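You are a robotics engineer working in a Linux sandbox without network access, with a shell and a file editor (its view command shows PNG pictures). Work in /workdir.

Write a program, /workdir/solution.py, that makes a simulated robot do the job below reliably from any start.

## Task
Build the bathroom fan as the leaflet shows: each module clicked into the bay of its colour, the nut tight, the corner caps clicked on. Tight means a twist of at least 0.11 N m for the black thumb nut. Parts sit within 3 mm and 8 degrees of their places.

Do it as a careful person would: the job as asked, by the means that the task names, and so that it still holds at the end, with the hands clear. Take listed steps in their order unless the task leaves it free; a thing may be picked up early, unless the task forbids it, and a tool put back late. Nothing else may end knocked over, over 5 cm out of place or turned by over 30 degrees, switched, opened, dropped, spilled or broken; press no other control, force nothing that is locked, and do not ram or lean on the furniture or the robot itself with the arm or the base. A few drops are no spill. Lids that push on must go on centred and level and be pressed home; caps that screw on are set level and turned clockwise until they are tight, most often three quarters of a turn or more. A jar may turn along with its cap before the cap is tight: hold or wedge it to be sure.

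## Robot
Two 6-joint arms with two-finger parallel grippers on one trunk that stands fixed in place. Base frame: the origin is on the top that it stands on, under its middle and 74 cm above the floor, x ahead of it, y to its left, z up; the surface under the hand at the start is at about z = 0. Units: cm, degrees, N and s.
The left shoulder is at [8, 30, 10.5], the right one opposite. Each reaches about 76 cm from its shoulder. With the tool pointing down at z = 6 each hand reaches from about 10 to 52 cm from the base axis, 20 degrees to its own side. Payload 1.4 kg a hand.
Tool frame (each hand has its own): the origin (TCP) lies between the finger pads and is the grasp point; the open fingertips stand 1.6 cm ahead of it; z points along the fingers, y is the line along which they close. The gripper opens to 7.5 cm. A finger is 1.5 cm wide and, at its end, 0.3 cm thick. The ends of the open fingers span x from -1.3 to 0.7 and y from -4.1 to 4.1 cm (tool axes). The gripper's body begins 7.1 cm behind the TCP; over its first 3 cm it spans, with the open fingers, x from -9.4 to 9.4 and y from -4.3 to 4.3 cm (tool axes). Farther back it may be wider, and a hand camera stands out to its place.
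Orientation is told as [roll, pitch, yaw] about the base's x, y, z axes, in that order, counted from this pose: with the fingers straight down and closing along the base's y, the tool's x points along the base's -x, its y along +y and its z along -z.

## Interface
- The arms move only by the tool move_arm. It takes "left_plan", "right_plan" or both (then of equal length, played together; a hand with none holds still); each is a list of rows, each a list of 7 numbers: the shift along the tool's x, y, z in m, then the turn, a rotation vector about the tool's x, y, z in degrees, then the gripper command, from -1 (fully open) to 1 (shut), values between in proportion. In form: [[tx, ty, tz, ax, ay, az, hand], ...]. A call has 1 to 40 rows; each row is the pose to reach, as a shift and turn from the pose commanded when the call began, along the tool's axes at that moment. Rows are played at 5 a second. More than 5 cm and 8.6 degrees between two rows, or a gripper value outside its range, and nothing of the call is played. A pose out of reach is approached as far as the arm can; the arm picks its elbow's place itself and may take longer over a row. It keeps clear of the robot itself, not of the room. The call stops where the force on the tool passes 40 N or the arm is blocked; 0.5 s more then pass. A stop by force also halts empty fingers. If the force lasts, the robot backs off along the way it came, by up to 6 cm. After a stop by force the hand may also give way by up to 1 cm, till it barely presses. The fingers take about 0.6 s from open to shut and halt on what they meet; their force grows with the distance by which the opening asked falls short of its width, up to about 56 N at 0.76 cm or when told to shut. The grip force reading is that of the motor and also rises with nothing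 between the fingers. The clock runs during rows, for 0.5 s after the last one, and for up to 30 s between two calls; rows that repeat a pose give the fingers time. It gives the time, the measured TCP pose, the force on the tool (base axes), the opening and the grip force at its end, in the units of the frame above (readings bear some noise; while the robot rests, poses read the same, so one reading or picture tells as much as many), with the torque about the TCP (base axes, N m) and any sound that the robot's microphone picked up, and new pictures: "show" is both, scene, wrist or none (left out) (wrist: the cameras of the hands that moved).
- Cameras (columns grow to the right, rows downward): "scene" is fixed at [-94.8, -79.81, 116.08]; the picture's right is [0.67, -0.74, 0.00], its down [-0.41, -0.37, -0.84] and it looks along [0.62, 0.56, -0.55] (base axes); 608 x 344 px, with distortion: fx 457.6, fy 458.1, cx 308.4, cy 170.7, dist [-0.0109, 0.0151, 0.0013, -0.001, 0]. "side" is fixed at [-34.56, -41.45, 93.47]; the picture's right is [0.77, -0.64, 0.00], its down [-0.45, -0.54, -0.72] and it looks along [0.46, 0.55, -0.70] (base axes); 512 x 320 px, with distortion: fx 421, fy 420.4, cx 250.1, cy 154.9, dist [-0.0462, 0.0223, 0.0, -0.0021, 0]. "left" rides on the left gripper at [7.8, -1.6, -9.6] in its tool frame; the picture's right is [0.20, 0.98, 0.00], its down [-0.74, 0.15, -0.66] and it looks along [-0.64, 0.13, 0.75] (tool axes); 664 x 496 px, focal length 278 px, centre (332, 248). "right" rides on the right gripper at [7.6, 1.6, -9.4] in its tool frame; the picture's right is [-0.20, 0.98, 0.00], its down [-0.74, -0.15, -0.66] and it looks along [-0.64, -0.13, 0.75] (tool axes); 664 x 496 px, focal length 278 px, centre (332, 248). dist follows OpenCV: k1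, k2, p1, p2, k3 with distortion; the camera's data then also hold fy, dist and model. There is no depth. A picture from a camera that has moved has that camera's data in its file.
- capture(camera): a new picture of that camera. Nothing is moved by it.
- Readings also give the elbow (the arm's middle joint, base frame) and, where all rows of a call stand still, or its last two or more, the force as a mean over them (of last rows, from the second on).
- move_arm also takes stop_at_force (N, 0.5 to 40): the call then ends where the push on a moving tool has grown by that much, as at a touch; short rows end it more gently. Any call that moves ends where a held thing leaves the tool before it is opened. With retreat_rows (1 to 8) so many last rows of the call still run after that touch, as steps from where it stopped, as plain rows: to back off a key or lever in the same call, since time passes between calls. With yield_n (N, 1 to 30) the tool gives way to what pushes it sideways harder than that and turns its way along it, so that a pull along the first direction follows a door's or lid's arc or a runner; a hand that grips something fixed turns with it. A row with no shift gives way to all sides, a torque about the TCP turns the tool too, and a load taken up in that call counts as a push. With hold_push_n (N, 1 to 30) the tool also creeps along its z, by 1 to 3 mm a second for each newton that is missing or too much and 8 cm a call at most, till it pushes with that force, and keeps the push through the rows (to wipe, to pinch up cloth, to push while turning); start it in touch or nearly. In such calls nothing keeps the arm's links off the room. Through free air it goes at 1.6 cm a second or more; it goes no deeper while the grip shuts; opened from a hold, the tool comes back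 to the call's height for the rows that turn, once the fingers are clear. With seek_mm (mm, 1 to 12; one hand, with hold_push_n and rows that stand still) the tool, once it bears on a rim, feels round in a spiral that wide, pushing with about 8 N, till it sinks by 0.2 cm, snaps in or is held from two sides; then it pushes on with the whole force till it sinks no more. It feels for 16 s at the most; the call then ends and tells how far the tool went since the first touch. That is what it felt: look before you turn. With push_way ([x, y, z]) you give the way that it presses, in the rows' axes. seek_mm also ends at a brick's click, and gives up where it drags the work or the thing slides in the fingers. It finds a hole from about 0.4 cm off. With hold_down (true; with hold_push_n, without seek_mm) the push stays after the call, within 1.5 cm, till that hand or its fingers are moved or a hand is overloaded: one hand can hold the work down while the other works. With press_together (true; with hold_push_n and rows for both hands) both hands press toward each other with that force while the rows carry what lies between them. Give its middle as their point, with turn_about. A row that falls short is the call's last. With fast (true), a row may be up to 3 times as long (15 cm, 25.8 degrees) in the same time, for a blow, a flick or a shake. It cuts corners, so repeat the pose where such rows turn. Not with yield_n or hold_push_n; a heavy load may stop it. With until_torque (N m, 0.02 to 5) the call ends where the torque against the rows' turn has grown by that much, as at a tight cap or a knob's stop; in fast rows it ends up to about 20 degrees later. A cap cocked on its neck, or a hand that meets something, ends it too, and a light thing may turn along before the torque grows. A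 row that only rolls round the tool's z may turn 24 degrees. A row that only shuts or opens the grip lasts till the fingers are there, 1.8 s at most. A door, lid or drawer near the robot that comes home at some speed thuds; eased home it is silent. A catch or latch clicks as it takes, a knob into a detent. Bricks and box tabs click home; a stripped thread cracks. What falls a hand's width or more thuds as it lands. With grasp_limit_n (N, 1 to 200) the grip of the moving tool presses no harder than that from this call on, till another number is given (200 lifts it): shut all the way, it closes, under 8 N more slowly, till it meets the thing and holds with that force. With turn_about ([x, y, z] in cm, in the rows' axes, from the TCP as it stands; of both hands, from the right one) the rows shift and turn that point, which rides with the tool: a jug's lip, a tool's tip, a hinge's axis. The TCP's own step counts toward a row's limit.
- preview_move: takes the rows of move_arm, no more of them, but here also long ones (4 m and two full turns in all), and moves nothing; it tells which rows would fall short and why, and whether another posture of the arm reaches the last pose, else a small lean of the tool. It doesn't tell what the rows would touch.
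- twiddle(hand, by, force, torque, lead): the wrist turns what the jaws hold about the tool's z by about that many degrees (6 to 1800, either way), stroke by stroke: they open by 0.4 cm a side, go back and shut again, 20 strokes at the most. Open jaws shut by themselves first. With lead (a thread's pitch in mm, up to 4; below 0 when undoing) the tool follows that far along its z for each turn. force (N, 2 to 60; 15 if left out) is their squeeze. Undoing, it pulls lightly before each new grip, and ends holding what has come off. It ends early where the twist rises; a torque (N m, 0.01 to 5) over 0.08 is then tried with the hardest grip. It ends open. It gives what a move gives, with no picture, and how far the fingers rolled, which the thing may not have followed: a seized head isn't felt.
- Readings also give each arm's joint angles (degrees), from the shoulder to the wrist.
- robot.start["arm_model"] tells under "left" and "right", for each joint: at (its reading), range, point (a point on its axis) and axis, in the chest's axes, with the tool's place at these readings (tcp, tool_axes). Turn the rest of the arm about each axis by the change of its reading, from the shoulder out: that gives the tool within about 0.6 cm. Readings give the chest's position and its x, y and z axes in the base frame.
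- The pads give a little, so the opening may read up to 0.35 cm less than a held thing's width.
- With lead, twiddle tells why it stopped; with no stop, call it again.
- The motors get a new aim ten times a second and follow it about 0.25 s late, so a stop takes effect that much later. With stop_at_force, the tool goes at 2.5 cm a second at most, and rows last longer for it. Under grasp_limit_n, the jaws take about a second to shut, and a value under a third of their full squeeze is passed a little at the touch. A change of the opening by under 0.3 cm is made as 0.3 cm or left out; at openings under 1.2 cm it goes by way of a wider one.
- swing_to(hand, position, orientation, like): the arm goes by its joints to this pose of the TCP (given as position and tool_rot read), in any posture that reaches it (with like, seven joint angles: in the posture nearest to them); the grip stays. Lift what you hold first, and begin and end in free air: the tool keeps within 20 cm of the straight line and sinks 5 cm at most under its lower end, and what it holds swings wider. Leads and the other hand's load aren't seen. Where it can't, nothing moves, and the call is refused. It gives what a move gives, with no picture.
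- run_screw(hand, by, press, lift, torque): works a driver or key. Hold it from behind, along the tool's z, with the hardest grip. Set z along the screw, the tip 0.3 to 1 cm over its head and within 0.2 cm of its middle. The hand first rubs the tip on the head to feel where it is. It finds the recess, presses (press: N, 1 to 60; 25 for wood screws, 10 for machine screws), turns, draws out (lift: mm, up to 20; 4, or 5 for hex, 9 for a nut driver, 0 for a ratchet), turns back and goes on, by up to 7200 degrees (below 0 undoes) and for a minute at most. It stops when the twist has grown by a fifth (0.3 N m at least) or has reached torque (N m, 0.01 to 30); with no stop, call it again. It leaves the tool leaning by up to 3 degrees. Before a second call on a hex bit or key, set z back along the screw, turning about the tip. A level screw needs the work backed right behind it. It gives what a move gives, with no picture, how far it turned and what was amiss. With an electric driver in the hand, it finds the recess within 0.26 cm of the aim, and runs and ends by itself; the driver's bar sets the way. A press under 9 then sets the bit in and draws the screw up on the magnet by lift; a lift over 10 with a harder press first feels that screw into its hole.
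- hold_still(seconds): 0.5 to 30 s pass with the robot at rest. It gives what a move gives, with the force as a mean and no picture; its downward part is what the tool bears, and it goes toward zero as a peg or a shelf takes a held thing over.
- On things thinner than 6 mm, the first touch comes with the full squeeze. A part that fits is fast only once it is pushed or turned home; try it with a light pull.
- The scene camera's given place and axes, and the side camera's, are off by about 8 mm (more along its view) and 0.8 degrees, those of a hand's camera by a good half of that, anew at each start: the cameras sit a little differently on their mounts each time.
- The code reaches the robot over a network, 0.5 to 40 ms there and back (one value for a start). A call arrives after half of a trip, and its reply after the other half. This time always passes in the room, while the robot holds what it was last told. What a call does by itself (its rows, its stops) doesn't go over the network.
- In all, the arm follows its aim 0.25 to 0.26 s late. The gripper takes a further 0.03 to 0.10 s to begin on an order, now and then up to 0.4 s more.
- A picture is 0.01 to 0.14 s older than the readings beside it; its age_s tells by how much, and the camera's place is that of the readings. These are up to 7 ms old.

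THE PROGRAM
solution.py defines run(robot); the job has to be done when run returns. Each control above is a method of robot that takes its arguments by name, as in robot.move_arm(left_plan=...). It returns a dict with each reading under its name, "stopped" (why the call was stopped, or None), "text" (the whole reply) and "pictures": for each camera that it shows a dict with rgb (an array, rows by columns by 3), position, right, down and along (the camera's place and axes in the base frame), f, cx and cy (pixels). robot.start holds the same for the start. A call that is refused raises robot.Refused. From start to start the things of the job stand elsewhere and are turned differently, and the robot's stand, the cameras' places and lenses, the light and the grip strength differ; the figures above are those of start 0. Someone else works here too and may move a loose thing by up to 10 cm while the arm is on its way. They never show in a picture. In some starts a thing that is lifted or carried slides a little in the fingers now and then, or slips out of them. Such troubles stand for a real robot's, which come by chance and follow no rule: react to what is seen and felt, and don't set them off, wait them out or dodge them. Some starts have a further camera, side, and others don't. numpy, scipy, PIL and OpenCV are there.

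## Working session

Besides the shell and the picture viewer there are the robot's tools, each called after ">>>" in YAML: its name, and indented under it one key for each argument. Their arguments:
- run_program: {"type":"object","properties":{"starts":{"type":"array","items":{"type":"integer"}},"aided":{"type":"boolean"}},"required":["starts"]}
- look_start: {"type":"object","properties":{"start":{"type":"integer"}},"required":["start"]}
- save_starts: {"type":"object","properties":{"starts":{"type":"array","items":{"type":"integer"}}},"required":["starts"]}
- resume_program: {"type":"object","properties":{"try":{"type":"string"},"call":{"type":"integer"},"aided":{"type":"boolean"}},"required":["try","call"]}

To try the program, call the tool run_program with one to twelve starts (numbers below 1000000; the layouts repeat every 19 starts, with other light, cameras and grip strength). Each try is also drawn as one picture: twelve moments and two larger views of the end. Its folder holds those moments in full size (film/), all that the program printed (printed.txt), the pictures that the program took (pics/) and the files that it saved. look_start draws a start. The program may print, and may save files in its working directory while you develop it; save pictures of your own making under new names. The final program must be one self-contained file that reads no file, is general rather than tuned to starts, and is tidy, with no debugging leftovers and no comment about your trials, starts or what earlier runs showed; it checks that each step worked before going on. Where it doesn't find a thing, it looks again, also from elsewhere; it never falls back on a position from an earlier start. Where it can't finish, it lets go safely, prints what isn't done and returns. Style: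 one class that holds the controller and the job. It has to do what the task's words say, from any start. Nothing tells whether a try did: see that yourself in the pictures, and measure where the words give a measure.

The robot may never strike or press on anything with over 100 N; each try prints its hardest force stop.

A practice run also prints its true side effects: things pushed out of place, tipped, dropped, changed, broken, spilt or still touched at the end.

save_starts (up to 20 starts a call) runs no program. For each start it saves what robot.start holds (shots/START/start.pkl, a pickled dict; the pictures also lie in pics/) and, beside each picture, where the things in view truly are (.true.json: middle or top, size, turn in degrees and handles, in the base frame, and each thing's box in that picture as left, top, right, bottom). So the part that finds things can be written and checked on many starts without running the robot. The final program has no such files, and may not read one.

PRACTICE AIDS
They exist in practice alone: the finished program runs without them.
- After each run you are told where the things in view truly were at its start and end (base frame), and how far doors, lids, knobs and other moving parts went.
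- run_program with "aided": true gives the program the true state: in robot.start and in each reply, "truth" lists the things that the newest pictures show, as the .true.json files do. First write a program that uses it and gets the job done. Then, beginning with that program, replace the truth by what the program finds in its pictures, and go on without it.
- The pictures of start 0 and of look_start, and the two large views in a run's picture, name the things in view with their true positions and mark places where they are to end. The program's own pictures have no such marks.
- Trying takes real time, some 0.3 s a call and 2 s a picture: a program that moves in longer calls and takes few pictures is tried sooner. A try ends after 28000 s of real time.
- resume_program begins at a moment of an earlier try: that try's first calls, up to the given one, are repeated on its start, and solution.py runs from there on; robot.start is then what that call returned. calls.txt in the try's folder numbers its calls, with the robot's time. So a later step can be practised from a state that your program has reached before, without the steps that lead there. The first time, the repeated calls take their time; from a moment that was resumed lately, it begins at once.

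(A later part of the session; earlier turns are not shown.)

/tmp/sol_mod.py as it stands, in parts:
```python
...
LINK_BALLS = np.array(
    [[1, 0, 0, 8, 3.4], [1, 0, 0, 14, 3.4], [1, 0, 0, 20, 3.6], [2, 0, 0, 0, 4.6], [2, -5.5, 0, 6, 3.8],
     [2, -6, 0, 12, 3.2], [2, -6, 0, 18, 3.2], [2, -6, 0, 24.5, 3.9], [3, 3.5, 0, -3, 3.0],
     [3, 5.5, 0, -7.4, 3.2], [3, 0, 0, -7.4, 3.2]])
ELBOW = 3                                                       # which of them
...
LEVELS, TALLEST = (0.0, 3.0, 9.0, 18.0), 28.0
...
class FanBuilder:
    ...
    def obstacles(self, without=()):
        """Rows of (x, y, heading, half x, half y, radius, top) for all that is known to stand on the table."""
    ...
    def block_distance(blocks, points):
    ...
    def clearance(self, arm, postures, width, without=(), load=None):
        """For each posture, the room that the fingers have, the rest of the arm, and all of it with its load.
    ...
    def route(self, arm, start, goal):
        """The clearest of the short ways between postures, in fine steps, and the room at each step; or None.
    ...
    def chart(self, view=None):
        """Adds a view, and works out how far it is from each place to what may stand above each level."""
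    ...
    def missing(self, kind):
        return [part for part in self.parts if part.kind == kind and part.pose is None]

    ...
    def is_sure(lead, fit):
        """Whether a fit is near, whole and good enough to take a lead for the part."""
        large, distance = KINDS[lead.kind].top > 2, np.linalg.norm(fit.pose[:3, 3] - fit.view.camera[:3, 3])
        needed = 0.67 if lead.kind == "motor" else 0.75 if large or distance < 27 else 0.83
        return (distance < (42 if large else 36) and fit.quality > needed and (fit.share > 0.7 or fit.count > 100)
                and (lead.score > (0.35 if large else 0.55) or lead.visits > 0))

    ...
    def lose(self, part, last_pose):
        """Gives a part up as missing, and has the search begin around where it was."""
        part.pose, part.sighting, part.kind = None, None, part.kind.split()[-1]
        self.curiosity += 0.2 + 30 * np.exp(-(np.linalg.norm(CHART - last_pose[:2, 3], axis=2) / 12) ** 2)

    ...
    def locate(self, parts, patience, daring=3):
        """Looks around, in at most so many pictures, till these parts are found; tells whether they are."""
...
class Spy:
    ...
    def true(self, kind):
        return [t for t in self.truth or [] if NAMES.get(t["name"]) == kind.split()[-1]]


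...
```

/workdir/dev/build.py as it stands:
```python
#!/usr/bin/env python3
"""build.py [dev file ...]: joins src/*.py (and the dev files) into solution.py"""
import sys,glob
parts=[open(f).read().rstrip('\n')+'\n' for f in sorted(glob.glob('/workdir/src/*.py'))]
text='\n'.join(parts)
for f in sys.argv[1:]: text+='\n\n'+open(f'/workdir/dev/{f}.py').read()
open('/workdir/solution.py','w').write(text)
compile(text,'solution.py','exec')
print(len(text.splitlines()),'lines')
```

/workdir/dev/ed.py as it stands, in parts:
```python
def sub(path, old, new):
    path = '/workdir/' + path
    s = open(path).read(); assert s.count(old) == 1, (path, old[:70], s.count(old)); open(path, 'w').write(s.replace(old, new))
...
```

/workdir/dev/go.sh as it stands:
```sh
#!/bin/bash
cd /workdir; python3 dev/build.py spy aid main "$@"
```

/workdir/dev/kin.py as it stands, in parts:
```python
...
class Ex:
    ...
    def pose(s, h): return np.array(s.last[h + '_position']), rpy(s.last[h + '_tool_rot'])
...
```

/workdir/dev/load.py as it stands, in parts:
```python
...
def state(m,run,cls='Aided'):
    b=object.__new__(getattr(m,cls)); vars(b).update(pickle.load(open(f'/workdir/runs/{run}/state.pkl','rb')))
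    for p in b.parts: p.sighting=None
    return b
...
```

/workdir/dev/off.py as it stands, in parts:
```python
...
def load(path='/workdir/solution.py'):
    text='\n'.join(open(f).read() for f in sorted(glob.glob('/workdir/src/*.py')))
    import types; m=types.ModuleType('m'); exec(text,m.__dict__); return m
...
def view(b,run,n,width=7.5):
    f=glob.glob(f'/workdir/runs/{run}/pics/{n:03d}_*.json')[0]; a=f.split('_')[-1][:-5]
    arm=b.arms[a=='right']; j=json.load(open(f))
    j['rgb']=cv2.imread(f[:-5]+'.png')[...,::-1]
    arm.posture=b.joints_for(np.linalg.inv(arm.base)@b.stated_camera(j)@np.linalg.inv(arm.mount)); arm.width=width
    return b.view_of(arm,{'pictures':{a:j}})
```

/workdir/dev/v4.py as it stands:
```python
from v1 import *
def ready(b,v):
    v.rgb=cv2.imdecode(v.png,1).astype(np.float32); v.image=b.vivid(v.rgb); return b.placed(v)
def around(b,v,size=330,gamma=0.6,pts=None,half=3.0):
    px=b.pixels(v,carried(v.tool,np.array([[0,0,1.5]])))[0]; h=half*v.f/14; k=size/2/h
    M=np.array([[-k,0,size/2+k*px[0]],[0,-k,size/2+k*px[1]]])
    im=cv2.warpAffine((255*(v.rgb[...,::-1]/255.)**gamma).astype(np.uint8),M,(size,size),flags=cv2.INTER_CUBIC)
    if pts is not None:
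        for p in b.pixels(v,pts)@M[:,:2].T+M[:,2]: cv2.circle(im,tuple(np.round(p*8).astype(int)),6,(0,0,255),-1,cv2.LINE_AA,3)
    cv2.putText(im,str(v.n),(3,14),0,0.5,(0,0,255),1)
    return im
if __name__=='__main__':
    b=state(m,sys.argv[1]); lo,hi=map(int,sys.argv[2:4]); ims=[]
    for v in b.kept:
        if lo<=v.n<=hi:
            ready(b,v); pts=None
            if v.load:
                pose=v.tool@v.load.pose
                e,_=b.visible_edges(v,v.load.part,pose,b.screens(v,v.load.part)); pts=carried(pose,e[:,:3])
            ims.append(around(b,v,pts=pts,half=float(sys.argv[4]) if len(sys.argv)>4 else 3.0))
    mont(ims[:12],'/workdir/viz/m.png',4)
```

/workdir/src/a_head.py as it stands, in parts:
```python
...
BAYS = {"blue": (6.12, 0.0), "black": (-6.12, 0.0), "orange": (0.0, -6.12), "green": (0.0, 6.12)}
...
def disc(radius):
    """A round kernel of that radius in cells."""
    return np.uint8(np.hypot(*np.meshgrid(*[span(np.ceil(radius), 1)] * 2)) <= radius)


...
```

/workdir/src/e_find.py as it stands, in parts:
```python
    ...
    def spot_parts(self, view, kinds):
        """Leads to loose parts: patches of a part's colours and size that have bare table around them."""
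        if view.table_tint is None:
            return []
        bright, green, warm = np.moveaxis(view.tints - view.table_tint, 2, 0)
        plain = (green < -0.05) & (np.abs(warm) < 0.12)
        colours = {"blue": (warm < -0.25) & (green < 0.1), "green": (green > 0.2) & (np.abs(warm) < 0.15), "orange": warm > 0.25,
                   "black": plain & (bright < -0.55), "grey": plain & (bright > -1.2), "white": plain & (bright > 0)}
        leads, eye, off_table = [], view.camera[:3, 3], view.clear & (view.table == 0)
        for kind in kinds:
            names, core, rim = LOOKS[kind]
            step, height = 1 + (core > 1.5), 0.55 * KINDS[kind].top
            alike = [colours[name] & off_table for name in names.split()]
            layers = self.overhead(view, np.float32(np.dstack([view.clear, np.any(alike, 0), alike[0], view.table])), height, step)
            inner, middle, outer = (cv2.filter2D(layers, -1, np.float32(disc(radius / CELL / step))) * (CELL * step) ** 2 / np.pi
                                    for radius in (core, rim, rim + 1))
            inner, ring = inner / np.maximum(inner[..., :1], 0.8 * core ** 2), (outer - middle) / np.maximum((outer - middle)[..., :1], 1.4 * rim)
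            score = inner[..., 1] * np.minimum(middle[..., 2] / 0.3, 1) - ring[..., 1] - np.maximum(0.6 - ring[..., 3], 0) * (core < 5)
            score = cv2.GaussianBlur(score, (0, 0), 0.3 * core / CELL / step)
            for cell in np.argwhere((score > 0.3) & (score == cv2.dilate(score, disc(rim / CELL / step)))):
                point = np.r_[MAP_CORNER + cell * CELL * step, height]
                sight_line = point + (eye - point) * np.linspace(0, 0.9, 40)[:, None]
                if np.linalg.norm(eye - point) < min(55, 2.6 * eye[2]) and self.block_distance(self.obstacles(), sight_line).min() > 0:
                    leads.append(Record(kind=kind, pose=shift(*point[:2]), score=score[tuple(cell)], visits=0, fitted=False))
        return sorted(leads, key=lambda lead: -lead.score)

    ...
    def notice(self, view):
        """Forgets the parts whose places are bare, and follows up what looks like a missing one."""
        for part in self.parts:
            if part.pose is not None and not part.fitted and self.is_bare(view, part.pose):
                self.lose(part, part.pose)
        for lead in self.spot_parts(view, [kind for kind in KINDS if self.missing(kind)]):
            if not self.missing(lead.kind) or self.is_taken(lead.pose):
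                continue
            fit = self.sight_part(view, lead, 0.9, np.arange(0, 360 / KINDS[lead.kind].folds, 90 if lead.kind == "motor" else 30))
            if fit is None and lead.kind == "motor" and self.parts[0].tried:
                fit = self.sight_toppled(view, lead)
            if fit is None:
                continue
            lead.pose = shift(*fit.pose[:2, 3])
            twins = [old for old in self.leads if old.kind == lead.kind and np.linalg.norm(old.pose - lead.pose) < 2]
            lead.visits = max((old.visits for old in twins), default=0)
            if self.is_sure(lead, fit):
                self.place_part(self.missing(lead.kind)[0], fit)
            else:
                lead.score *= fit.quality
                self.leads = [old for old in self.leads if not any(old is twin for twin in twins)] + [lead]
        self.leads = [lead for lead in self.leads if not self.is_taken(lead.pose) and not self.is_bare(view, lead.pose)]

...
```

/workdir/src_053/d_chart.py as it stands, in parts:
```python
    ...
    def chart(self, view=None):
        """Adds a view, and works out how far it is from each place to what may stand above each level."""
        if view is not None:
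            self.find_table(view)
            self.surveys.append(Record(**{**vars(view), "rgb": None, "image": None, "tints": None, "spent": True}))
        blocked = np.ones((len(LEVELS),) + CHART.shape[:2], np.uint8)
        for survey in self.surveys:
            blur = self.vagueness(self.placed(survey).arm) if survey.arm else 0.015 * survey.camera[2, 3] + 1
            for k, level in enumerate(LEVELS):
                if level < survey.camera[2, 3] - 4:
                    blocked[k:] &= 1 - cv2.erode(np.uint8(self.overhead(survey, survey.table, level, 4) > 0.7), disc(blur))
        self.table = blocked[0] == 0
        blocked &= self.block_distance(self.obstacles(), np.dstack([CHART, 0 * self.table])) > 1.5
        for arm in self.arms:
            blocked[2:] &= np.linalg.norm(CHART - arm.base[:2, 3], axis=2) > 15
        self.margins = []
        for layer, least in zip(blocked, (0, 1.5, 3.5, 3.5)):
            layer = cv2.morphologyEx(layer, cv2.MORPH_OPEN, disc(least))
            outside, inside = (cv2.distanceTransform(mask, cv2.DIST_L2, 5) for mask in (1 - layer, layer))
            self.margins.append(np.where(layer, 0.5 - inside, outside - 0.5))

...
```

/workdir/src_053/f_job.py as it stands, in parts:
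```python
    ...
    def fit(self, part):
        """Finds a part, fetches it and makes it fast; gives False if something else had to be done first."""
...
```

```bash
cd /workdir; sed -n 1,270p runs/056_start296/dev.txt | awk '/survey/ {print; next} {q=$0; if (sub(/.* q/,"",q) && q+0>0.74 && $0 !~ /housing/) print}' | cut -c1-200 | awk '{key=$1" "$2; if (key!=last || /survey/) print; last=key}'; python3 - <<'EOF'
import sys; sys.path.insert(0,'/workdir/dev')
import json
for f in ['left','right','scene']:
    d=json.load(open(f'/workdir/shots/11/pics/000_{f}.true.json'))
    if f=='scene':
        for t in (d if isinstance(d,list) else d.get('things',d)): print(t['name'],t['centre'])
EOF
grep -n "KINDS = " -A22 src/a_head.py; grep -n "LOOKS" -A6 src/a_head.py | head -20
```

```text
#11 survey left [-71. -20. 104.  74.   2. -50.] cam [18. 19. 27.] miss ['motor', 'impeller', 'nut', 'blue', 'black', 'orange', 'green', 'grille', 'cap', 'cap', 'cap', 'cap']
#13 survey left [-76.  -7.  92.  81.   1. -33.] cam [15. 16. 28.] miss ['motor', 'impeller', 'nut', 'blue', 'black', 'orange', 'green', 'grille', 'cap', 'cap', 'cap', 'cap']
#13 cap q0.81 n47 off 0.09 0.40 -0.01 -0.0 0.0 0.0
#13 orange q0.75 n40 off -0.09 -0.12 0.11 0.0 0.1 38.1
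#13 blue q0.96 n45 off -0.10 -0.04 -0.01 -0.0 -0.0 37.1
#15 survey left [-54.  33.  61.  79.  22. -57.] cam [36.  9. 24.] miss ['motor', 'impeller', 'nut', 'black', 'orange', 'green', 'grille', 'cap', 'cap', 'cap', 'cap']
#15 cap q0.89 n40 off -0.09 0.38 0.01 -0.0 -0.0 -0.0
#15 grille q0.93 n160 off -0.70 -0.06 -0.08 -0.1 0.0 9.4
#18 survey left [-49.  11.  57.  71.   5.  69.] cam [21. -3. 37.] miss ['motor', 'impeller', 'nut', 'black', 'orange', 'green', 'cap', 'cap']
#18 black q0.77 n24 off -1.67 -0.07 -0.07 0.0 -0.0 3.4
#20 survey left [-51.  39.  50.  82.  15.  63.] cam [26. -7. 20.] miss ['motor', 'impeller', 'nut', 'black', 'orange', 'green', 'cap', 'cap']
#20 cap q1.00 n15 off -1.50 -0.55 -0.25 0.0 0.0 -0.0
#22 survey left [-56. -21. 104.  66.   5.  63.] cam [ 9.  8. 28.] miss ['motor', 'impeller', 'nut', 'black', 'orange', 'green', 'cap', 'cap']
#22 cap q0.93 n54 off -0.01 0.15 -0.02 -0.0 -0.0 -0.0
#22 nut q0.81 n47 off -0.24 0.15 -0.05 0.0 -0.1 0.1
#22 orange q0.84 n38 off -0.39 -0.63 -0.32 -0.0 -0.0 33.8
#22 impeller q0.97 n56 off 0.26 -0.25 -0.07 -0.0 -0.0 0.1
#22 black q0.77 n20 off -1.16 -2.28 -0.16 -0.0 -0.0 21.8
#24 survey left [-21. -23. 126.  62. -19.  98.] cam [23. 10. 25.] miss ['motor', 'impeller', 'nut', 'black', 'orange', 'green', 'cap', 'cap']
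#24 impeller q0.78 n45 off 0.10 0.14 -0.03 -0.0 -0.1 -0.0
#26 survey left [-26.  -5. 106.  50. -13.  93.] cam [30.  5. 28.] miss ['motor', 'nut', 'black', 'orange', 'green', 'cap', 'cap']
#26 cap q0.93 n37 off 0.10 -0.20 -0.00 0.0 0.1 -0.0
#28 survey left [-48.  22.  84.  71. -19.  78.] cam [21. -6. 24.] miss ['motor', 'nut', 'black', 'orange', 'green', 'cap', 'cap']
#28 cap q0.98 n57 off 0.15 -0.46 -0.03 0.1 0.0 -0.0
#28 orange q0.92 n36 off -0.15 0.07 0.05 -0.0 0.0 40.2
#30 survey left [-16. -12. 115.  82.  -4.  61.] cam [19. 15. 23.] miss ['motor', 'nut', 'black', 'green']
#30 nut q0.95 n55 off 0.04 0.00 -0.01 -0.1 0.0 0.1
#30 green q1.00 n61 off 0.62 -0.20 -0.06 0.0 0.1 -43.9
#32 survey left [-19. -11.  97.  82.  18.  24.] cam [19. 23. 26.] miss ['motor', 'black']
#36 survey left [-136.  -21.  106.   82.  -20.  -81.] cam [-0. 14. 24.] miss ['motor', 'black']
#39 survey left [-93.  29.  51.  71.  -2. -20.] cam [ 7. -4. 24.] miss ['motor', 'black']
#41 survey left [-40.  31.  67.  80.  21. -28.] cam [34. 16. 22.] miss ['motor', 'black']
#41 motor q0.76 n84 off -0.60 -0.34 -0.01 0.2 -0.1 -30.4
#44 survey left [ -8.  14.  74.  81.  21. 107.] cam [46. 18. 26.] miss ['black']
#47 survey left [-81.  30.  55.  82. -23.  73.] cam [ -1. -10.  31.] miss ['black']
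#49 survey left [-11.   2.  88.  83.  24.  77.] cam [33. 17. 24.] miss ['black']
fan motor [44.3, 19.3, 3.6]
grey impeller [51.2, 16.6, 1.2]
fan grille [58.8, -4.8, 1.9]
green timer module [37.4, 16.4, 0.9]
orange terminal block [8.0, -2.8, 0.9]
black capacitor [30.8, -10.1, 0.9]
blue damp sensor [1.9, 9.3, 0.9]
black thumb nut [23.6, 21.2, 0.7]
grey corner cap [41.4, -11.0, 0.7]
grey corner cap [16.9, -17.2, 0.7]
grey corner cap [25.5, -13.1, 0.7]
grey corner cap [15.8, 19.8, 0.7]
fan housing [35.0, 3.5, 5.9]
73:KINDS = {
74-    "motor": Record(**dict(ROUND, radius=2.06, top=3.6, nip=2.5, entry=3.5, seat=1.8, folds=2, swivel=5.0, nudge=(0, 0, 12))),
75-    "impeller": Record(**dict(ROUND, radius=1.61, top=2.4, nip=1.5, entry=9.0, seat=5.5)),
76-    "nut": Record(**dict(ROUND, radius=1.1, top=1.4, nip=0.4, entry=9.0, seat=8.5, stir=0.8)),
77-    "blue": Record(half=(0.9, 1.2), **MODULE),
78-    "black": Record(half=(0.9, 1.45), **MODULE),
79-    "orange": Record(half=(1.6, 0.9), **MODULE),
80-    "green": Record(half=(2.1, 0.9), **MODULE),
81-    "grille": Record(**dict(ROUND, radius=1.95, top=3.8, nip=2.65, entry=9.0, seat=7.6, folds=4, swivel=1.5)),
82-    "cap": Record(**dict(ROUND, radius=0.8, top=1.4, nip=0.4, entry=10.8, seat=9.8, clicks=True)),
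83-    "toppled motor": Record(**dict(ROUND, radius=2.06, top=4.1, nip=1.2, folds=0, grips=2)),
84-}
85-# Where a part is tried, one after the other, in units of its "nudge" along x and y and about z.
86-NUDGES = np.array([[0, 0, 0], [1, 0, 1], [-1, 0, -1], [0, 1, 2], [0, -1, -2]])
87-NUT_HOME, NUT_PITCH, NUT_TORQUE = 7.9, 0.1, 0.18
88-GRILLE_FACE, SHAFT_TOP, COPPER_BAND = 2.3, 7.2, (1.11, 2.465)
89-ON_ITS_SIDE = np.array([[0, 0, 1, -2.6], [0, 1, 0, 0], [-1, 0, 0, 2.06], [0, 0, 0, 1]])       # the motor's pose when toppled
90-LUG = Record(middle=2.21, half=np.array([0.2, 0.2]), top=1.5)
91-BAY_COLOURS = {"blue": (0.12, 0.3, 0.6), "black": (0.08, 0.08, 0.08), "orange": (1.0, 0.5, 0.1), "green": (0.15, 0.48, 0.15)}
92-# A loose part's colours, the telling one first, the radius within which they prevail, and that of its shadow.
93-LOOKS = {"motor": ("grey orange black", 2.0, 4.0), "impeller": ("grey", 3.6, 5.0), "grille": ("white black", 7.5, 11.5),
94-         "nut": ("black", 1.0, 2.0), "cap": ("grey", 0.7, 1.6), "black": ("black grey", 1.2, 2.6),
95-         "blue": ("blue grey", 1.2, 2.4), "orange": ("orange grey", 1.2, 2.6), "green": ("green grey", 1.3, 3.0)}
93:LOOKS = {"motor": ("grey orange black", 2.0, 4.0), "impeller": ("grey", 3.6, 5.0), "grille": ("white black", 7.5, 11.5),
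94-         "nut": ("black", 1.0, 2.0), "cap": ("grey", 0.7, 1.6), "black": ("black grey", 1.2, 2.6),
95-         "blue": ("blue grey", 1.2, 2.4), "orange": ("orange grey", 1.2, 2.6), "green": ("green grey", 1.3, 3.0)}
96-STEPS = ([(kind, (0, 0)) for kind in ("motor", "impeller", "nut")] + list(BAYS.items()) + [("grille", (0, 0))]
97-         + [("cap", place) for place in PIN * CORNERS])
98-# Upright blocks (x, y, half x, half y, radius, top) that make up a thing.
99-BLOCKS = {name: [(0, 0, *kind.half, kind.radius, kind.top)] for name, kind in KINDS.items()}
```

```bash
cd /workdir; grep -n "^#28 \|^#15 cap\|^#18 cap" runs/056_start296/dev.txt | grep -v " orange \| green \|motor" | cut -c1-150 | head -20; sed -n 53,70p dev/aid.py; grep -n "=====" runs/056_start296/dev.txt | grep cap | cut -c1-150; sed -n 1280,1292p runs/056_start296/dev.txt | cut -c1-150;  sed -n '/def run(self)/,$p' src/f_job.py | head -70
```

```text
54:#15 cap q0.89 n40 off -0.09 0.38 0.01 -0.0 -0.0 -0.0
55:#15 cap q0.84 n42 off 0.34 0.41 -0.02 0.0 0.0 0.0
59:#15 cap q0.00 not in view
60:#15 cap q0.00 not in view
81:#18 cap q0.43 n23 off 0.45 1.30 0.03 0.0 0.0 0.0
221:#28 cap q0.98 n57 off 0.15 -0.46 -0.03 0.1 0.0 -0.0
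222:#28 cap q0.93 n54 off 0.00 0.11 0.04 -0.0 -0.0 -0.3
    def place_part(self, part, fit):
        new = part.pose is None
        super().place_part(part, fit)
        t = self.robot.true(part.kind)
        if new and t and self.robot.housing0:
            h = self.robot.housing0
            p = shift(*h['centre'][:2]) @ turn('z', h['yaw']) @ np.linalg.inv(self.housing.pose) @ part.pose
            t = min(t, key=lambda t: np.linalg.norm(p[:2, 3] - t['centre'][:2]))
            fold = 360 / max(1, KINDS[part.kind].folds)
            print('   FOUND %s q%.2f err' % (part.kind, fit.quality), p[:2, 3] - t['centre'][:2], 'z %.2f' % p[2, 3], 'yaw err %.1f' % ((heading(p) - t['yaw'] + fold / 2) % fold - fold / 2) if fold > 40 else '')

    def push(self, arm, pose, force, rocks=6, **kw):
        self.last_push = super().push(arm, pose, force, rocks, **kw)
        if kw.get('stride') == 2.0:
            print('#%d twist 0' % self.robot.n, self.last_push[arm.name + '_ft_torque'][2])
        if force >= 9:
            print('#%d   bear (press) F%d c0.0 Fz %.0f' % (self.robot.n, force, self.last_push[arm.name + '_force'][2]), twist_between(pose, self.tool(arm)))
        return self.last_push
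1252:#747 ===== pick cap right cost 7.7 tilt 35 w 3.2 t=1684 [ 41.58 -10.72] -> [41.75 10.06  9.8 ]
1284:#771 ===== pick cap right cost 5.7 tilt 20 w 3.2 t=1739 [ 31.32 -10.79] -> [28.57 10.13  9.8 ]
1293:#783 ===== pick cap left cost 4.5 tilt 5 w 3.2 t=1764 [ 16.87 -17.22] -> [28.57 10.13  9.8 ]
1328:#808 ===== pick cap left cost 4.0 tilt 5 w 3.2 t=1819 [16.02 19.66] -> [28.5  -3.05  9.8 ]
1333:#814 ===== pick cap left cost 4.2 tilt 5 w 3.2 t=1830 [19.8  12.02] -> [28.5  -3.05  9.8 ]
1361:#836 ===== pick cap left cost 6.1 tilt 25 w 3.2 t=1879 [ 25.29 -13.16] -> [41.68 -3.12  9.8 ]
#767   bear (press) F9 c0.0 Fz 10 [-0.13 -0.03 -0.19 -0.38  0.12 -0.15]
  #769 move_arm: right hand out of reach, approached as far as the arm can: row 1 (row 1: the arm can't take that pose from this posture; short by 0.0
#774 cap q0.03 n2 off 0.31 1.01 0.01 -0.0 0.0 0.0
#774 cap q0.05 n2 off 2.51 2.53 0.01 0.0 0.0 -0.0
#771 ===== pick cap right cost 5.7 tilt 20 w 3.2 t=1739 [ 31.32 -10.79] -> [28.57 10.13  9.8 ]
Setback: the cap part isn't where it was
#781 survey left [-15.  42.  56.  53.  13.  52.] cam [50. 10. 15.] miss ['cap']
#781 cap q0.00 n0 off -0.72 -2.78 -0.07 0.0 -0.0 -0.0
#781 cap q0.00 n0 off -0.26 -1.16 -0.02 0.0 -0.0 -0.0
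#781 cap q0.31 n16 off 0.19 1.45 0.16 -0.0 -0.0 -0.0
#783 survey left [-65.  22.  62.  80.  -7.  65.] cam [11. -7. 30.] miss ['cap']
#783 cap q0.90 n52 off -0.13 0.03 0.04 -0.0 0.0 -0.5
#786 cap q0.76 n44 off 0.02 0.05 0.01 -0.0 0.0 0.0
```

```bash
cd /workdir; cp -r src src_056; grep -n "wary\|is_taken\|daring" src/*.py dev/{aid,job,main}.py | cut -c1-190; cat dev/ed.py; sed -n '/    def build/,$p' src/f_job.py | head -80
```

```text
src/b_arm.py:265:        "wary" and "elbow" are the room left if the unexplored parts of the table were sheer walls.
src/b_arm.py:278:        off_all, wary = np.minimum(room, centres[..., 2]) - sizes, sheer - sizes
src/b_arm.py:281:                      all=np.minimum(off_all.min(1), own + 0.3), wary=wary.min(1), elbow=wary[:, ELBOW - len(LINK_BALLS)])
src/b_arm.py:320:                for have, weight in ((room.all, 500), (room.wary, 12), (room.elbow + 1, 60)):
src/b_arm.py:377:        clear = self.clearance(arm, postures, FULL_OPENING).wary > 2
src/e_find.py:25:    def safest(self, arm, postures, daring=12):
src/e_find.py:33:        wary = np.where((room.all > 2 + self.vagueness(arm)) & (room.elbow > 1), room.wary, -np.inf)
src/e_find.py:34:        return postures[wary > min(1.5, max(np.sort(wary)[-12:][0], -daring))]
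src/e_find.py:46:    def facing(self, arm, point, nearest, farthest, daring=12):
src/e_find.py:53:        return self.safest(arm, postures[self.block_distance(np.vstack([self.obstacles(), trunk]), lines).min(1) > 1.5], daring)
src/e_find.py:215:    def is_taken(self, pose):
src/e_find.py:233:            if not self.missing(lead.kind) or self.is_taken(lead.pose):
src/e_find.py:248:        self.leads = [lead for lead in self.leads if not self.is_taken(lead.pose) and not self.is_bare(view, lead.pose)]
src/e_find.py:255:    def follow_lead(self, kinds, least, daring):
src/e_find.py:262:                    postures = self.facing(arm, point, *((22, 34) if lead.kind == "grille" else (14, 24)), daring)
src/e_find.py:268:    def locate(self, parts, patience, daring=3):
src/e_find.py:272:            view = kinds and (self.follow_lead(kinds, 0.15 if count % 3 == 2 else 0.35, daring) or self.explore()
src/e_find.py:273:                              or self.follow_lead(kinds, 0.04, daring))
src/e_find.py:289:        if not self.locate([part], 50, daring=10):
src/f_job.py:24:                            + np.maximum(1.3 - own, 0) * 10 + np.clip(2 - room.wary, 0, 12) * 0.7
dev/aid.py:34:            k = room.wary.argmin()
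dev/aid.py:35:            if room.wary[k] < 0 or room.elbow.min() < 0.5:
dev/aid.py:36:                print('    DARE %s wary %.1f at' % (arm.name, room.wary[k]), self.tool(arm, way.path[k])[:3, 3].round(), 'end %.1f elbow %.1f' % (room.wary[-1], room.elbow.min(
def sub(path, old, new):
    path = '/workdir/' + path
    s = open(path).read(); assert s.count(old) == 1, (path, old[:70], s.count(old)); open(path, 'w').write(s.replace(old, new))
def between(path, start, end, new):
    path = '/workdir/' + path
    s = open(path).read(); assert s.count(start) == 1, (path, start, s.count(start)); a = s.index(start)
    b = s.index(end, a + 1) if end else len(s)
    open(path, 'w').write(s[:a] + new + s[b:])
H, I, B, C, D, E, F = ('src/%s.py' % n for n in 'a_head a_init b_arm c_see d_chart e_find f_job'.split())
    def build(self):
        """Does the job as far as it can be done, leaves the hands empty and clear, and reports."""
        steps = list(self.parts)
        try:
            self.persist(self.get_bearings)
            while steps:
                self.persist(self.fit, steps[0])
                del steps[0]
        except Exception as trouble:
            print("Stopped:", trouble)
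        for step in (self.recover, self.set_down, self.tuck):
            try:
                step(self.worker)
            except Exception as trouble:
                print("While withdrawing:", trouble)
        print("Not done: " + ", ".join(part.kind for part in steps) if steps else "The fan is built.")
```

```bash
cd /workdir/dev; python3 - <<'EOF'
from ed import *
sub(B,"((room.all, 500), (room.wary, 12), (room.elbow + 1, 60))","((room.all, 500), (room.wary - 1, 60), (room.elbow + 1, 60))")
sub(E,"def locate(self, parts, patience, daring=3):","def locate(self, parts, patience, daring=0):")
sub(E,"self.locate([part], 50, daring=10)","self.locate([part], 50, daring=6)")
sub(E,'''    def is_taken(self, pose):
        """Whether something known stands at a place."""
        return self.block_distance(self.obstacles(), pose[None, :3, 3])[0] < 0.3
''','''    def loose_caps(self):
        return [part for part in self.parts if part.kind == "cap" and part.pose is not None and not part.fitted]

    def is_taken(self, lead):
        """Whether something known stands at a lead; to a module no cap counts, since its lettering can pass for one."""
        blocks = self.obstacles(self.loose_caps() if lead.kind in BAYS else ())
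        return self.block_distance(blocks, lead.pose[None, :3, 3])[0] < 0.3
''')
sub(E,"if not self.missing(lead.kind) or self.is_taken(lead.pose):","if not self.missing(lead.kind) or self.is_taken(lead):")
sub(E,"if not self.is_taken(lead.pose) and not","if not self.is_taken(lead) and not")
sub(E,'''            if self.is_sure(lead, fit):
''','''            if self.is_sure(lead, fit):
                for cap in self.loose_caps():
                    if lead.kind in BAYS and np.linalg.norm(cap.pose[:2, 3] - fit.pose[:2, 3]) < 1.5:
                        self.lose(cap, cap.pose)
''')
sub(E,'''        leads, eye, off_table = [], view.camera[:3, 3], view.clear & (view.table == 0)
''','''        leads, eye, off_table = [], view.camera[:3, 3], view.clear & (view.table == 0)
        screens = self.obstacles(self.loose_caps())
''')
sub(E,"self.block_distance(self.obstacles(), sight_line).min() > 0","self.block_distance(screens, sight_line).min() > 0")
sub(D,'''        for layer, least in zip(blocked, (0, 1.5, 3.5, 3.5)):
            layer = cv2.morphologyEx(layer, cv2.MORPH_OPEN, disc(least))
''','''        for layer, least, notch in zip(blocked, (0, 1.5, 3.5, 3.5), (0, 0, 0, 6)):
            layer = cv2.morphologyEx(cv2.morphologyEx(layer, cv2.MORPH_OPEN, disc(least)), cv2.MORPH_CLOSE, disc(notch))
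''')
EOF
grep -n "def screens" -A22 ../src/c_see.py; grep -n "def disc" -A4 ../src/a_head.py; sed -n 1,45p ../src/f_job.py
```

```text
185:    def screens(self, view, subject):
186-        """The planes of the convex bodies that may hide a thing in a view."""
187-        solids = [carried(view.tool, corners) for corners in self.hand_solids(view.width)]
188-        for thing in self.parts + [self.housing]:
189-            held = view.load is not None and view.load.part is thing
190-            pose = view.tool @ view.load.pose if held else thing.pose
191-            if pose is None or thing is subject or (view.load is not None and view.load.part is subject):
192-                continue
193-            if thing is self.housing and subject.fitted:
194-                continue
195-            if thing.fitted or held or thing is self.housing or thing.kind in ("motor", "grille"):
196-                solids += [carried(pose, block_corners(block)) for block in BLOCKS[thing.kind]]
197-        return [hull_planes(corners) for corners in solids]
198-
199-    @staticmethod
200-    def unhidden(eye, points, screens, margin=0.06):
201-        """Which points the eye sees past all the bodies."""
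202-        seen, rays = np.ones(len(points), bool), points - eye
203-        for planes in screens:
204-            rate = rays @ planes[:, :3].T
205-            when = (margin - planes[:, :3] @ eye - planes[:, 3]) / np.where(np.abs(rate) < 1e-9, 1e-9, rate)
206-            enters = np.where(rate < 0, when, -np.inf).max(1)
207-            leaves = np.where(rate >= 0, when, np.inf).min(1)
200:def disc(radius):
201-    """A round kernel of that radius in cells."""
202-    return np.uint8(np.hypot(*np.meshgrid(*[span(np.ceil(radius), 1)] * 2)) <= radius)
203-
204-
    # ------------------------------------------------------------------ choosing grasps

    @staticmethod
    def grasps(kind):
        """The tool's poses in a part's own frame from which it can be gripped, their tilts and its widths."""
        shape = KINDS[kind]
        yaw, tilt = grid(np.arange(0, 360, 360 / shape.grips), np.arange(-30, 41, 5))
        height = shape.nip + 0.55 * np.cos(np.radians(tilt)) + 0.65 * np.abs(np.sin(np.radians(tilt)))
        poses = shift(z=height) @ turn("z", yaw) @ turn("y", -tilt) @ FINGERS_DOWN @ shift(z=-1.0)
        return poses, tilt, 2 * shape.radius + 2 * np.abs(poses[:, :2, 1]) @ shape.half

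    def awkwardness(self, arm, poses, width, height, part):
        """What it costs to work at these poses and so far above them; infinite where it can't be done."""
        postures, lifted = both = self.posture_for(arm, shift(z=[[0], [height]]) @ poses)
        leeway, ease = self.leeway(arm, both).min(0), self.ease(arm, both).min(0)
        cost = np.full(len(poses), np.inf)
        for opening in np.unique(width):
            ok = (leeway > 2.5) & (width == opening)
            if ok.any():
                room = self.clearance(arm, postures[ok], opening, [part])
                own = np.minimum(room.own, self.elbow_room(arm, lifted[ok], opening))
                cost[ok] = (np.maximum(9 - ease[ok], 0) * 0.6 + np.abs(postures[ok, 5]) / 90
                            + np.maximum(0.5 - room.fingers, 0) * 12 + np.maximum(1.5 - room.body, 0) * 5
                            + np.maximum(1.3 - own, 0) * 10 + np.clip(2 - room.wary, 0, 12) * 0.7
                            + np.maximum(np.array([[0.4], [0.7]]) - [room.body, own], 0).sum(0) * 20
                            + np.where(np.min([room.fingers, room.body, own], 0) < -0.2, np.inf, 0))
        return cost

    def holds(self, arm, part):
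        """The ways in which an arm can pick a part up, the best first."""
        grasps, tilts, widths = self.grasps(part.kind)
        poses = part.pose @ grasps
        costs = self.awkwardness(arm, poses, widths + 1.4, 1.5, part) + np.abs(tilts) / 6 + 0.5 * (widths - widths.min())
        eyes = (shift(z=2.0) @ poses @ arm.mount)[:, None, :3, 3]
        sight_lines = part.pose[:3, 3] + (eyes - part.pose[:3, 3]) * np.linspace(0.1, 0.9, 17)[:, None]
        costs += np.clip(-6 * self.block_distance(self.obstacles([part]), sight_lines).min(1), 0, 9)
        if part.kind == "motor":
            costs += 2 * grasps[:, 0, 1] ** 2
        if part.kind == "toppled motor":
            costs += 25 * (0.65 + grasps[:, 0, 2])
        for pose in part.tried:
            costs += 3 * ((poses[:, :3, :3] * pose[:3, :3]).sum((1, 2)) > 2.9)
        return [Record(arm=arm, grasp=grasps[k], width=widths[k], opening=widths[k] + 1.6, goal=None, step=None, cost=costs[k])
                for k in np.argsort(costs) if np.isfinite(costs[k])]
```

```bash
cd /workdir/dev; cat > /tmp/t6.py <<'EOF'
import sys,time; sys.path.insert(0,'/workdir/dev')
from v4 import *
np.set_printoptions(precision=1,suppress=True,linewidth=200)
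for run in sys.argv[1:]:
    b=state(m,run); allv=[s for s in b.surveys]
    for p in b.parts: p.pose=None
    out=[]; T=0; N=0
    for k in range(4,min(len(allv),26)):
        s=allv[k]
        if not s.arm: continue
        prev=[q for q in allv[:k] if q.arm is s.arm]
        b.surveys=allv[:k]; b.chart()
        arm=s.arm; arm.load=None; arm.width=7.5; arm.grip=-1
        start=prev[-1].posture if prev[-1] is allv[k-1] else arm.parked
        t=time.time(); w=b.route(arm,start,s.posture); T+=time.time()-t; N+=1
        if w is None: out.append('%d:None'%s.n); continue
        r=b.clearance(arm,w.path,7.5)
        mid=r.wary[np.linalg.norm(w.path-w.path[0],axis=1).clip(0,99)>15]
        out.append('%d%s:%.0f/%.0f/%.0f L%.0f'%(s.n,arm.name[0],r.wary[0],r.wary.min(),r.wary[-1],np.abs(np.diff(w.path,axis=0)).max(1).sum()))
    print(run,'%.2fs'%(T/N),' '.join(out))
EOF
python3 /tmp/t6.py 056_start260 056_start296 056_start241 056_start244 056_start275 056_start290; mv ../src ../src_new; cp -r ../src_056 ../src; echo OLD; python3 /tmp/t6.py 056_start260 056_start296 056_start241 056_start244 056_start275 056_start290; rm -r ../src; mv ../src_new ../src
```

```text
056_start260 0.16s 10l:5/-7/6 L117 13l:6/5/5 L53 15l:5/2/3 L99 18l:3/0/4 L99 20l:4/4/7 L31 22l:7/4/4 L52 24l:4/1/2 L62 29r:4/1/1 L78 31r:1/1/10 L22 35l:7/-1/-1 L76 39r:4/-2/-2 L48 42r:-1/-1/12 L99 47l:7/3/3 L39 50l:3/3/3 L96 55l:3/1/3 L198 61r:4/-3/-3 L44 63r:-3/-3/7 L69 65r:8/3/4 L66 69l:7/3/3 L93 71l:3/3/4 L35 73l:4/4/6 L40 75l:6/2/2 L89
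056_start296 0.10s 11l:-10/-10/-0 L91 13l:-0/-0/5 L18 15l:5/2/2 L40 18l:2/2/3 L143 20l:3/1/2 L31 22l:2/2/3 L60 24l:3/3/3 L58 26l:3/3/4 L20 28l:4/4/10 L27 30l:10/4/4 L48 32l:4/4/4 L38 36l:5/1/3 L130 39l:3/2/4 L114 41l:5/4/4 L61 44l:4/2/2 L135 47l:2/2/9 L73 49l:10/2/2 L70 51l:2/2/13 L55 53l:13/13/14 L26 55l:14/2/7 L172
056_start241 0.06s 10l:5/-7/5 L116 13l:5/4/4 L68 15l:4/3/3 L93 17l:3/3/6 L51 19l:6/2/2 L30 21l:2/2/7 L31 23l:7/5/5 L56 28r:4/3/3 L53 30r:3/3/8 L21 32r:8/8/8 L29 36l:5/4/4 L43 39l:4/-7/3 L88 41l:3/3/7 L24 43l:7/5/5 L38 45l:5/5/8 L19 47l:8/5/5 L39 50l:5/-5/3 L161
056_start244 0.16s 10l:7/-6/1 L108 14l:1/1/6 L163 16l:6/4/4 L55 18l:4/1/2 L80 20l:2/2/2 L26 22l:2/2/6 L55 24l:6/3/3 L52 26l:3/2/2 L46 28l:2/2/7 L28 31l:7/2/2 L110 34l:2/1/6 L96
056_start275 0.12s 10r:-9/-9/2 L108 13r:2/2/2 L122 15r:6/2/2 L36 17r:2/2/3 L57 19r:3/3/7 L39 22r:7/2/2 L80 24r:3/2/5 L63 26r:5/5/6 L41 31l:-10/-10/6 L87 35r:-5/-5/3 L76 37r:8/2/2 L40 102r:2/2/2 L71
056_start290 0.02s 10l:0/0/5 L25 12l:5/3/3 L16 15l:3/3/5 L75 17l:6/4/4 L54 20l:4/4/6 L91 22l:6/2/2 L52 24l:3/2/2 L37 26l:2/2/2 L35 28l:2/2/7 L25 30l:7/2/2 L84 32l:2/2/7 L96 496r:-6/-6/9 L66 498r:9/9/9 L24 500r:9/5/5 L30 502r:5/5/7 L17 505r:7/4/4 L125 507r:4/4/5 L37 509r:5/2/2 L21 511r:2/2/4 L71 513r:4/4/9 L58
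OLD
056_start260 0.05s 10l:5/-6/6 L111 13l:6/5/5 L53 15l:5/2/3 L99 18l:3/0/4 L99 20l:4/4/7 L31 22l:7/4/4 L52 24l:4/1/2 L58 29r:4/1/1 L54 31r:1/1/10 L22 35l:7/-1/-1 L76 39r:4/-2/-2 L48 42r:-1/-2/12 L67 47l:7/3/3 L39 50l:3/3/3 L96 55l:3/1/3 L198 61r:4/-3/-3 L44 63r:-3/-3/7 L69 65r:8/0/4 L47 69l:7/3/3 L93 71l:3/1/4 L22 73l:4/4/6 L40 75l:6/2/2 L89
056_start296 0.06s 11l:-10/-11/-0 L71 13l:-0/-0/5 L18 15l:5/2/2 L40 18l:2/2/3 L126 20l:3/1/2 L28 22l:2/2/3 L60 24l:3/3/3 L35 26l:3/3/4 L20 28l:4/4/10 L27 30l:10/4/4 L48 32l:4/4/4 L38 36l:5/1/3 L130 39l:3/2/4 L114 41l:5/4/4 L61 44l:4/2/2 L135 47l:2/2/9 L73 49l:10/2/2 L70 51l:2/2/13 L55 53l:13/13/14 L26 55l:14/1/7 L180
056_start241 0.06s 10l:5/-7/5 L108 13l:5/4/4 L68 15l:4/3/3 L93 17l:3/3/6 L51 19l:6/2/2 L30 21l:2/2/7 L31 23l:7/5/5 L56 28r:4/1/3 L40 30r:3/3/8 L21 32r:8/8/8 L29 36l:5/4/4 L43 39l:4/-7/3 L88 41l:3/3/7 L24 43l:7/5/5 L38 45l:5/5/8 L19 47l:8/5/5 L39 50l:5/-7/3 L111
056_start244 0.05s 10l:7/-5/1 L108 14l:1/1/6 L162 16l:6/4/4 L55 18l:4/1/2 L80 20l:2/2/2 L26 22l:2/2/6 L49 24l:6/3/3 L52 26l:3/2/2 L46 28l:2/2/7 L28 31l:7/2/2 L113 34l:2/1/6 L96
056_start275 0.07s 10r:-6/-7/2 L56 13r:2/2/2 L122 15r:6/2/2 L36 17r:2/2/3 L53 19r:3/3/7 L39 22r:7/2/2 L80 24r:3/0/5 L58 26r:5/5/6 L41 31l:-10/-13/6 L54 35r:-1/-5/3 L27 37r:8/2/2 L40 102r:2/2/2 L64
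056_start290 0.01s 10l:0/0/5 L25 12l:5/3/3 L16 15l:3/3/5 L75 17l:6/4/4 L54 20l:4/4/6 L91 22l:6/2/2 L52 24l:3/2/2 L36 26l:2/2/2 L19 28l:2/2/7 L25 30l:7/2/2 L82 32l:2/2/7 L96 496r:-6/-6/9 L66 498r:9/9/9 L24 500r:9/5/5 L30 502r:5/5/7 L17 505r:7/4/4 L125 507r:4/4/5 L37 509r:5/2/2 L21 511r:2/2/4 L63 513r:4/4/9 L58
```

```bash
cd /workdir/dev; python3 - <<'EOF'
from ed import *
sub(B,"((room.all, 500), (room.wary - 1, 60), (room.elbow + 1, 60))","((room.all, 500), (room.boxed - 1, 60), (room.wary, 30), (room.elbow + 1, 60))")
sub(B,'''        "wary" and "elbow" are the room left if the unexplored parts of the table were sheer walls.
''','''        "wary" and "elbow" are the room left if the unexplored parts of the table were walls, "boxed" if they were boxes.
''')
sub(B,'''                      all=np.minimum(off_all.min(1), own + 0.3), wary=wary.min(1), elbow=wary[:, ELBOW - len(LINK_BALLS)])''',
'''                      all=np.minimum(off_all.min(1), own + 0.3), wary=wary.min(1), elbow=wary[:, ELBOW - len(LINK_BALLS)],
                      boxed=np.maximum(wary, centres[..., 2] - sizes - TALLEST).min(1))''')
sub('dev/aid.py',"'end %.1f elbow %.1f' % (room.wary[-1],","'boxed %.1f end %.1f elbow %.1f' % (room.boxed.min(), room.wary[-1],")
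EOF
sed -i "s/'%d%s:%.0f\/%.0f\/%.0f L%.0f'%(s.n,arm.name\[0\],r.wary\[0\],r.wary.min(),/'%d%s:%.0f\/%.0f(%.0f)\/%.0f L%.0f'%(s.n,arm.name[0],r.wary[0],r.wary.min(),r.boxed.min(),/" /tmp/t6.py
python3 /tmp/t6.py 056_start260 056_start296 056_start241 056_start244 056_start275 056_start290 056_start200 056_start247 056_start246 056_start245| tr ' ' '\n' | grep -v "^L" | grep "start\|(-\|None" | tr '\n' ' '; sed -n '/def get_bearings/,/def /p' ../src/*.py
```

```text
056_start260 35l:7/-1(-1)/-1 39r:4/-2(-2)/-2 42r:-1/-1(-1)/12 61r:4/-3(-3)/-3 63r:-3/-3(-3)/7 056_start296 11l:-10/-10(-0)/-0 13l:-0/-0(-0)/5 056_start241 056_start244 10l:7/-6(-1)/1 056_start275 056_start290 056_start200 44l:8/-2(-1)/2 59l:3/-3(-1)/4 056_start247 12l:-7/-9(-3)/-2 38r:3/-2(-1)/-2 40r:-1/-2(-1)/1 49r:13/-5(-2)/-5 54r:-5/-6(-2)/6 056_start246 056_start245 10l:6/-6(-0)/-0 13l:-0/-0(-0)/6 446l:4/-6(-1)/4     def get_bearings(self):
        """Charts the table, finds the housing and the parts, and learns the errors of the arm at work."""
        pictures, views = self.robot.start["pictures"], []
        fixed = [name for name in ("scene", "side") if name in pictures]
        if not self.surveys:
            views = [self.fixed_view(pictures[name]) for name in fixed]
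            for view in views + [self.view_of(arm, self.robot.start) for arm in self.arms]:
                self.chart(view)
        for arm in self.arms:
            self.tuck(arm)
        for name in fixed:
            views.append(self.fixed_view(self.robot.capture(camera=name)["pictures"][name]))
            self.chart(views[-1])
        self.find_housing(views)
        self.learn_arm(self.worker)
        self.locate(self.parts, 40)
        return True

    def fit(self, part):
```

```bash
cd /workdir; dev/go.sh job; python3 -c "import ast;ast.parse(open('solution.py').read())"
```

```text
2191 lines
```

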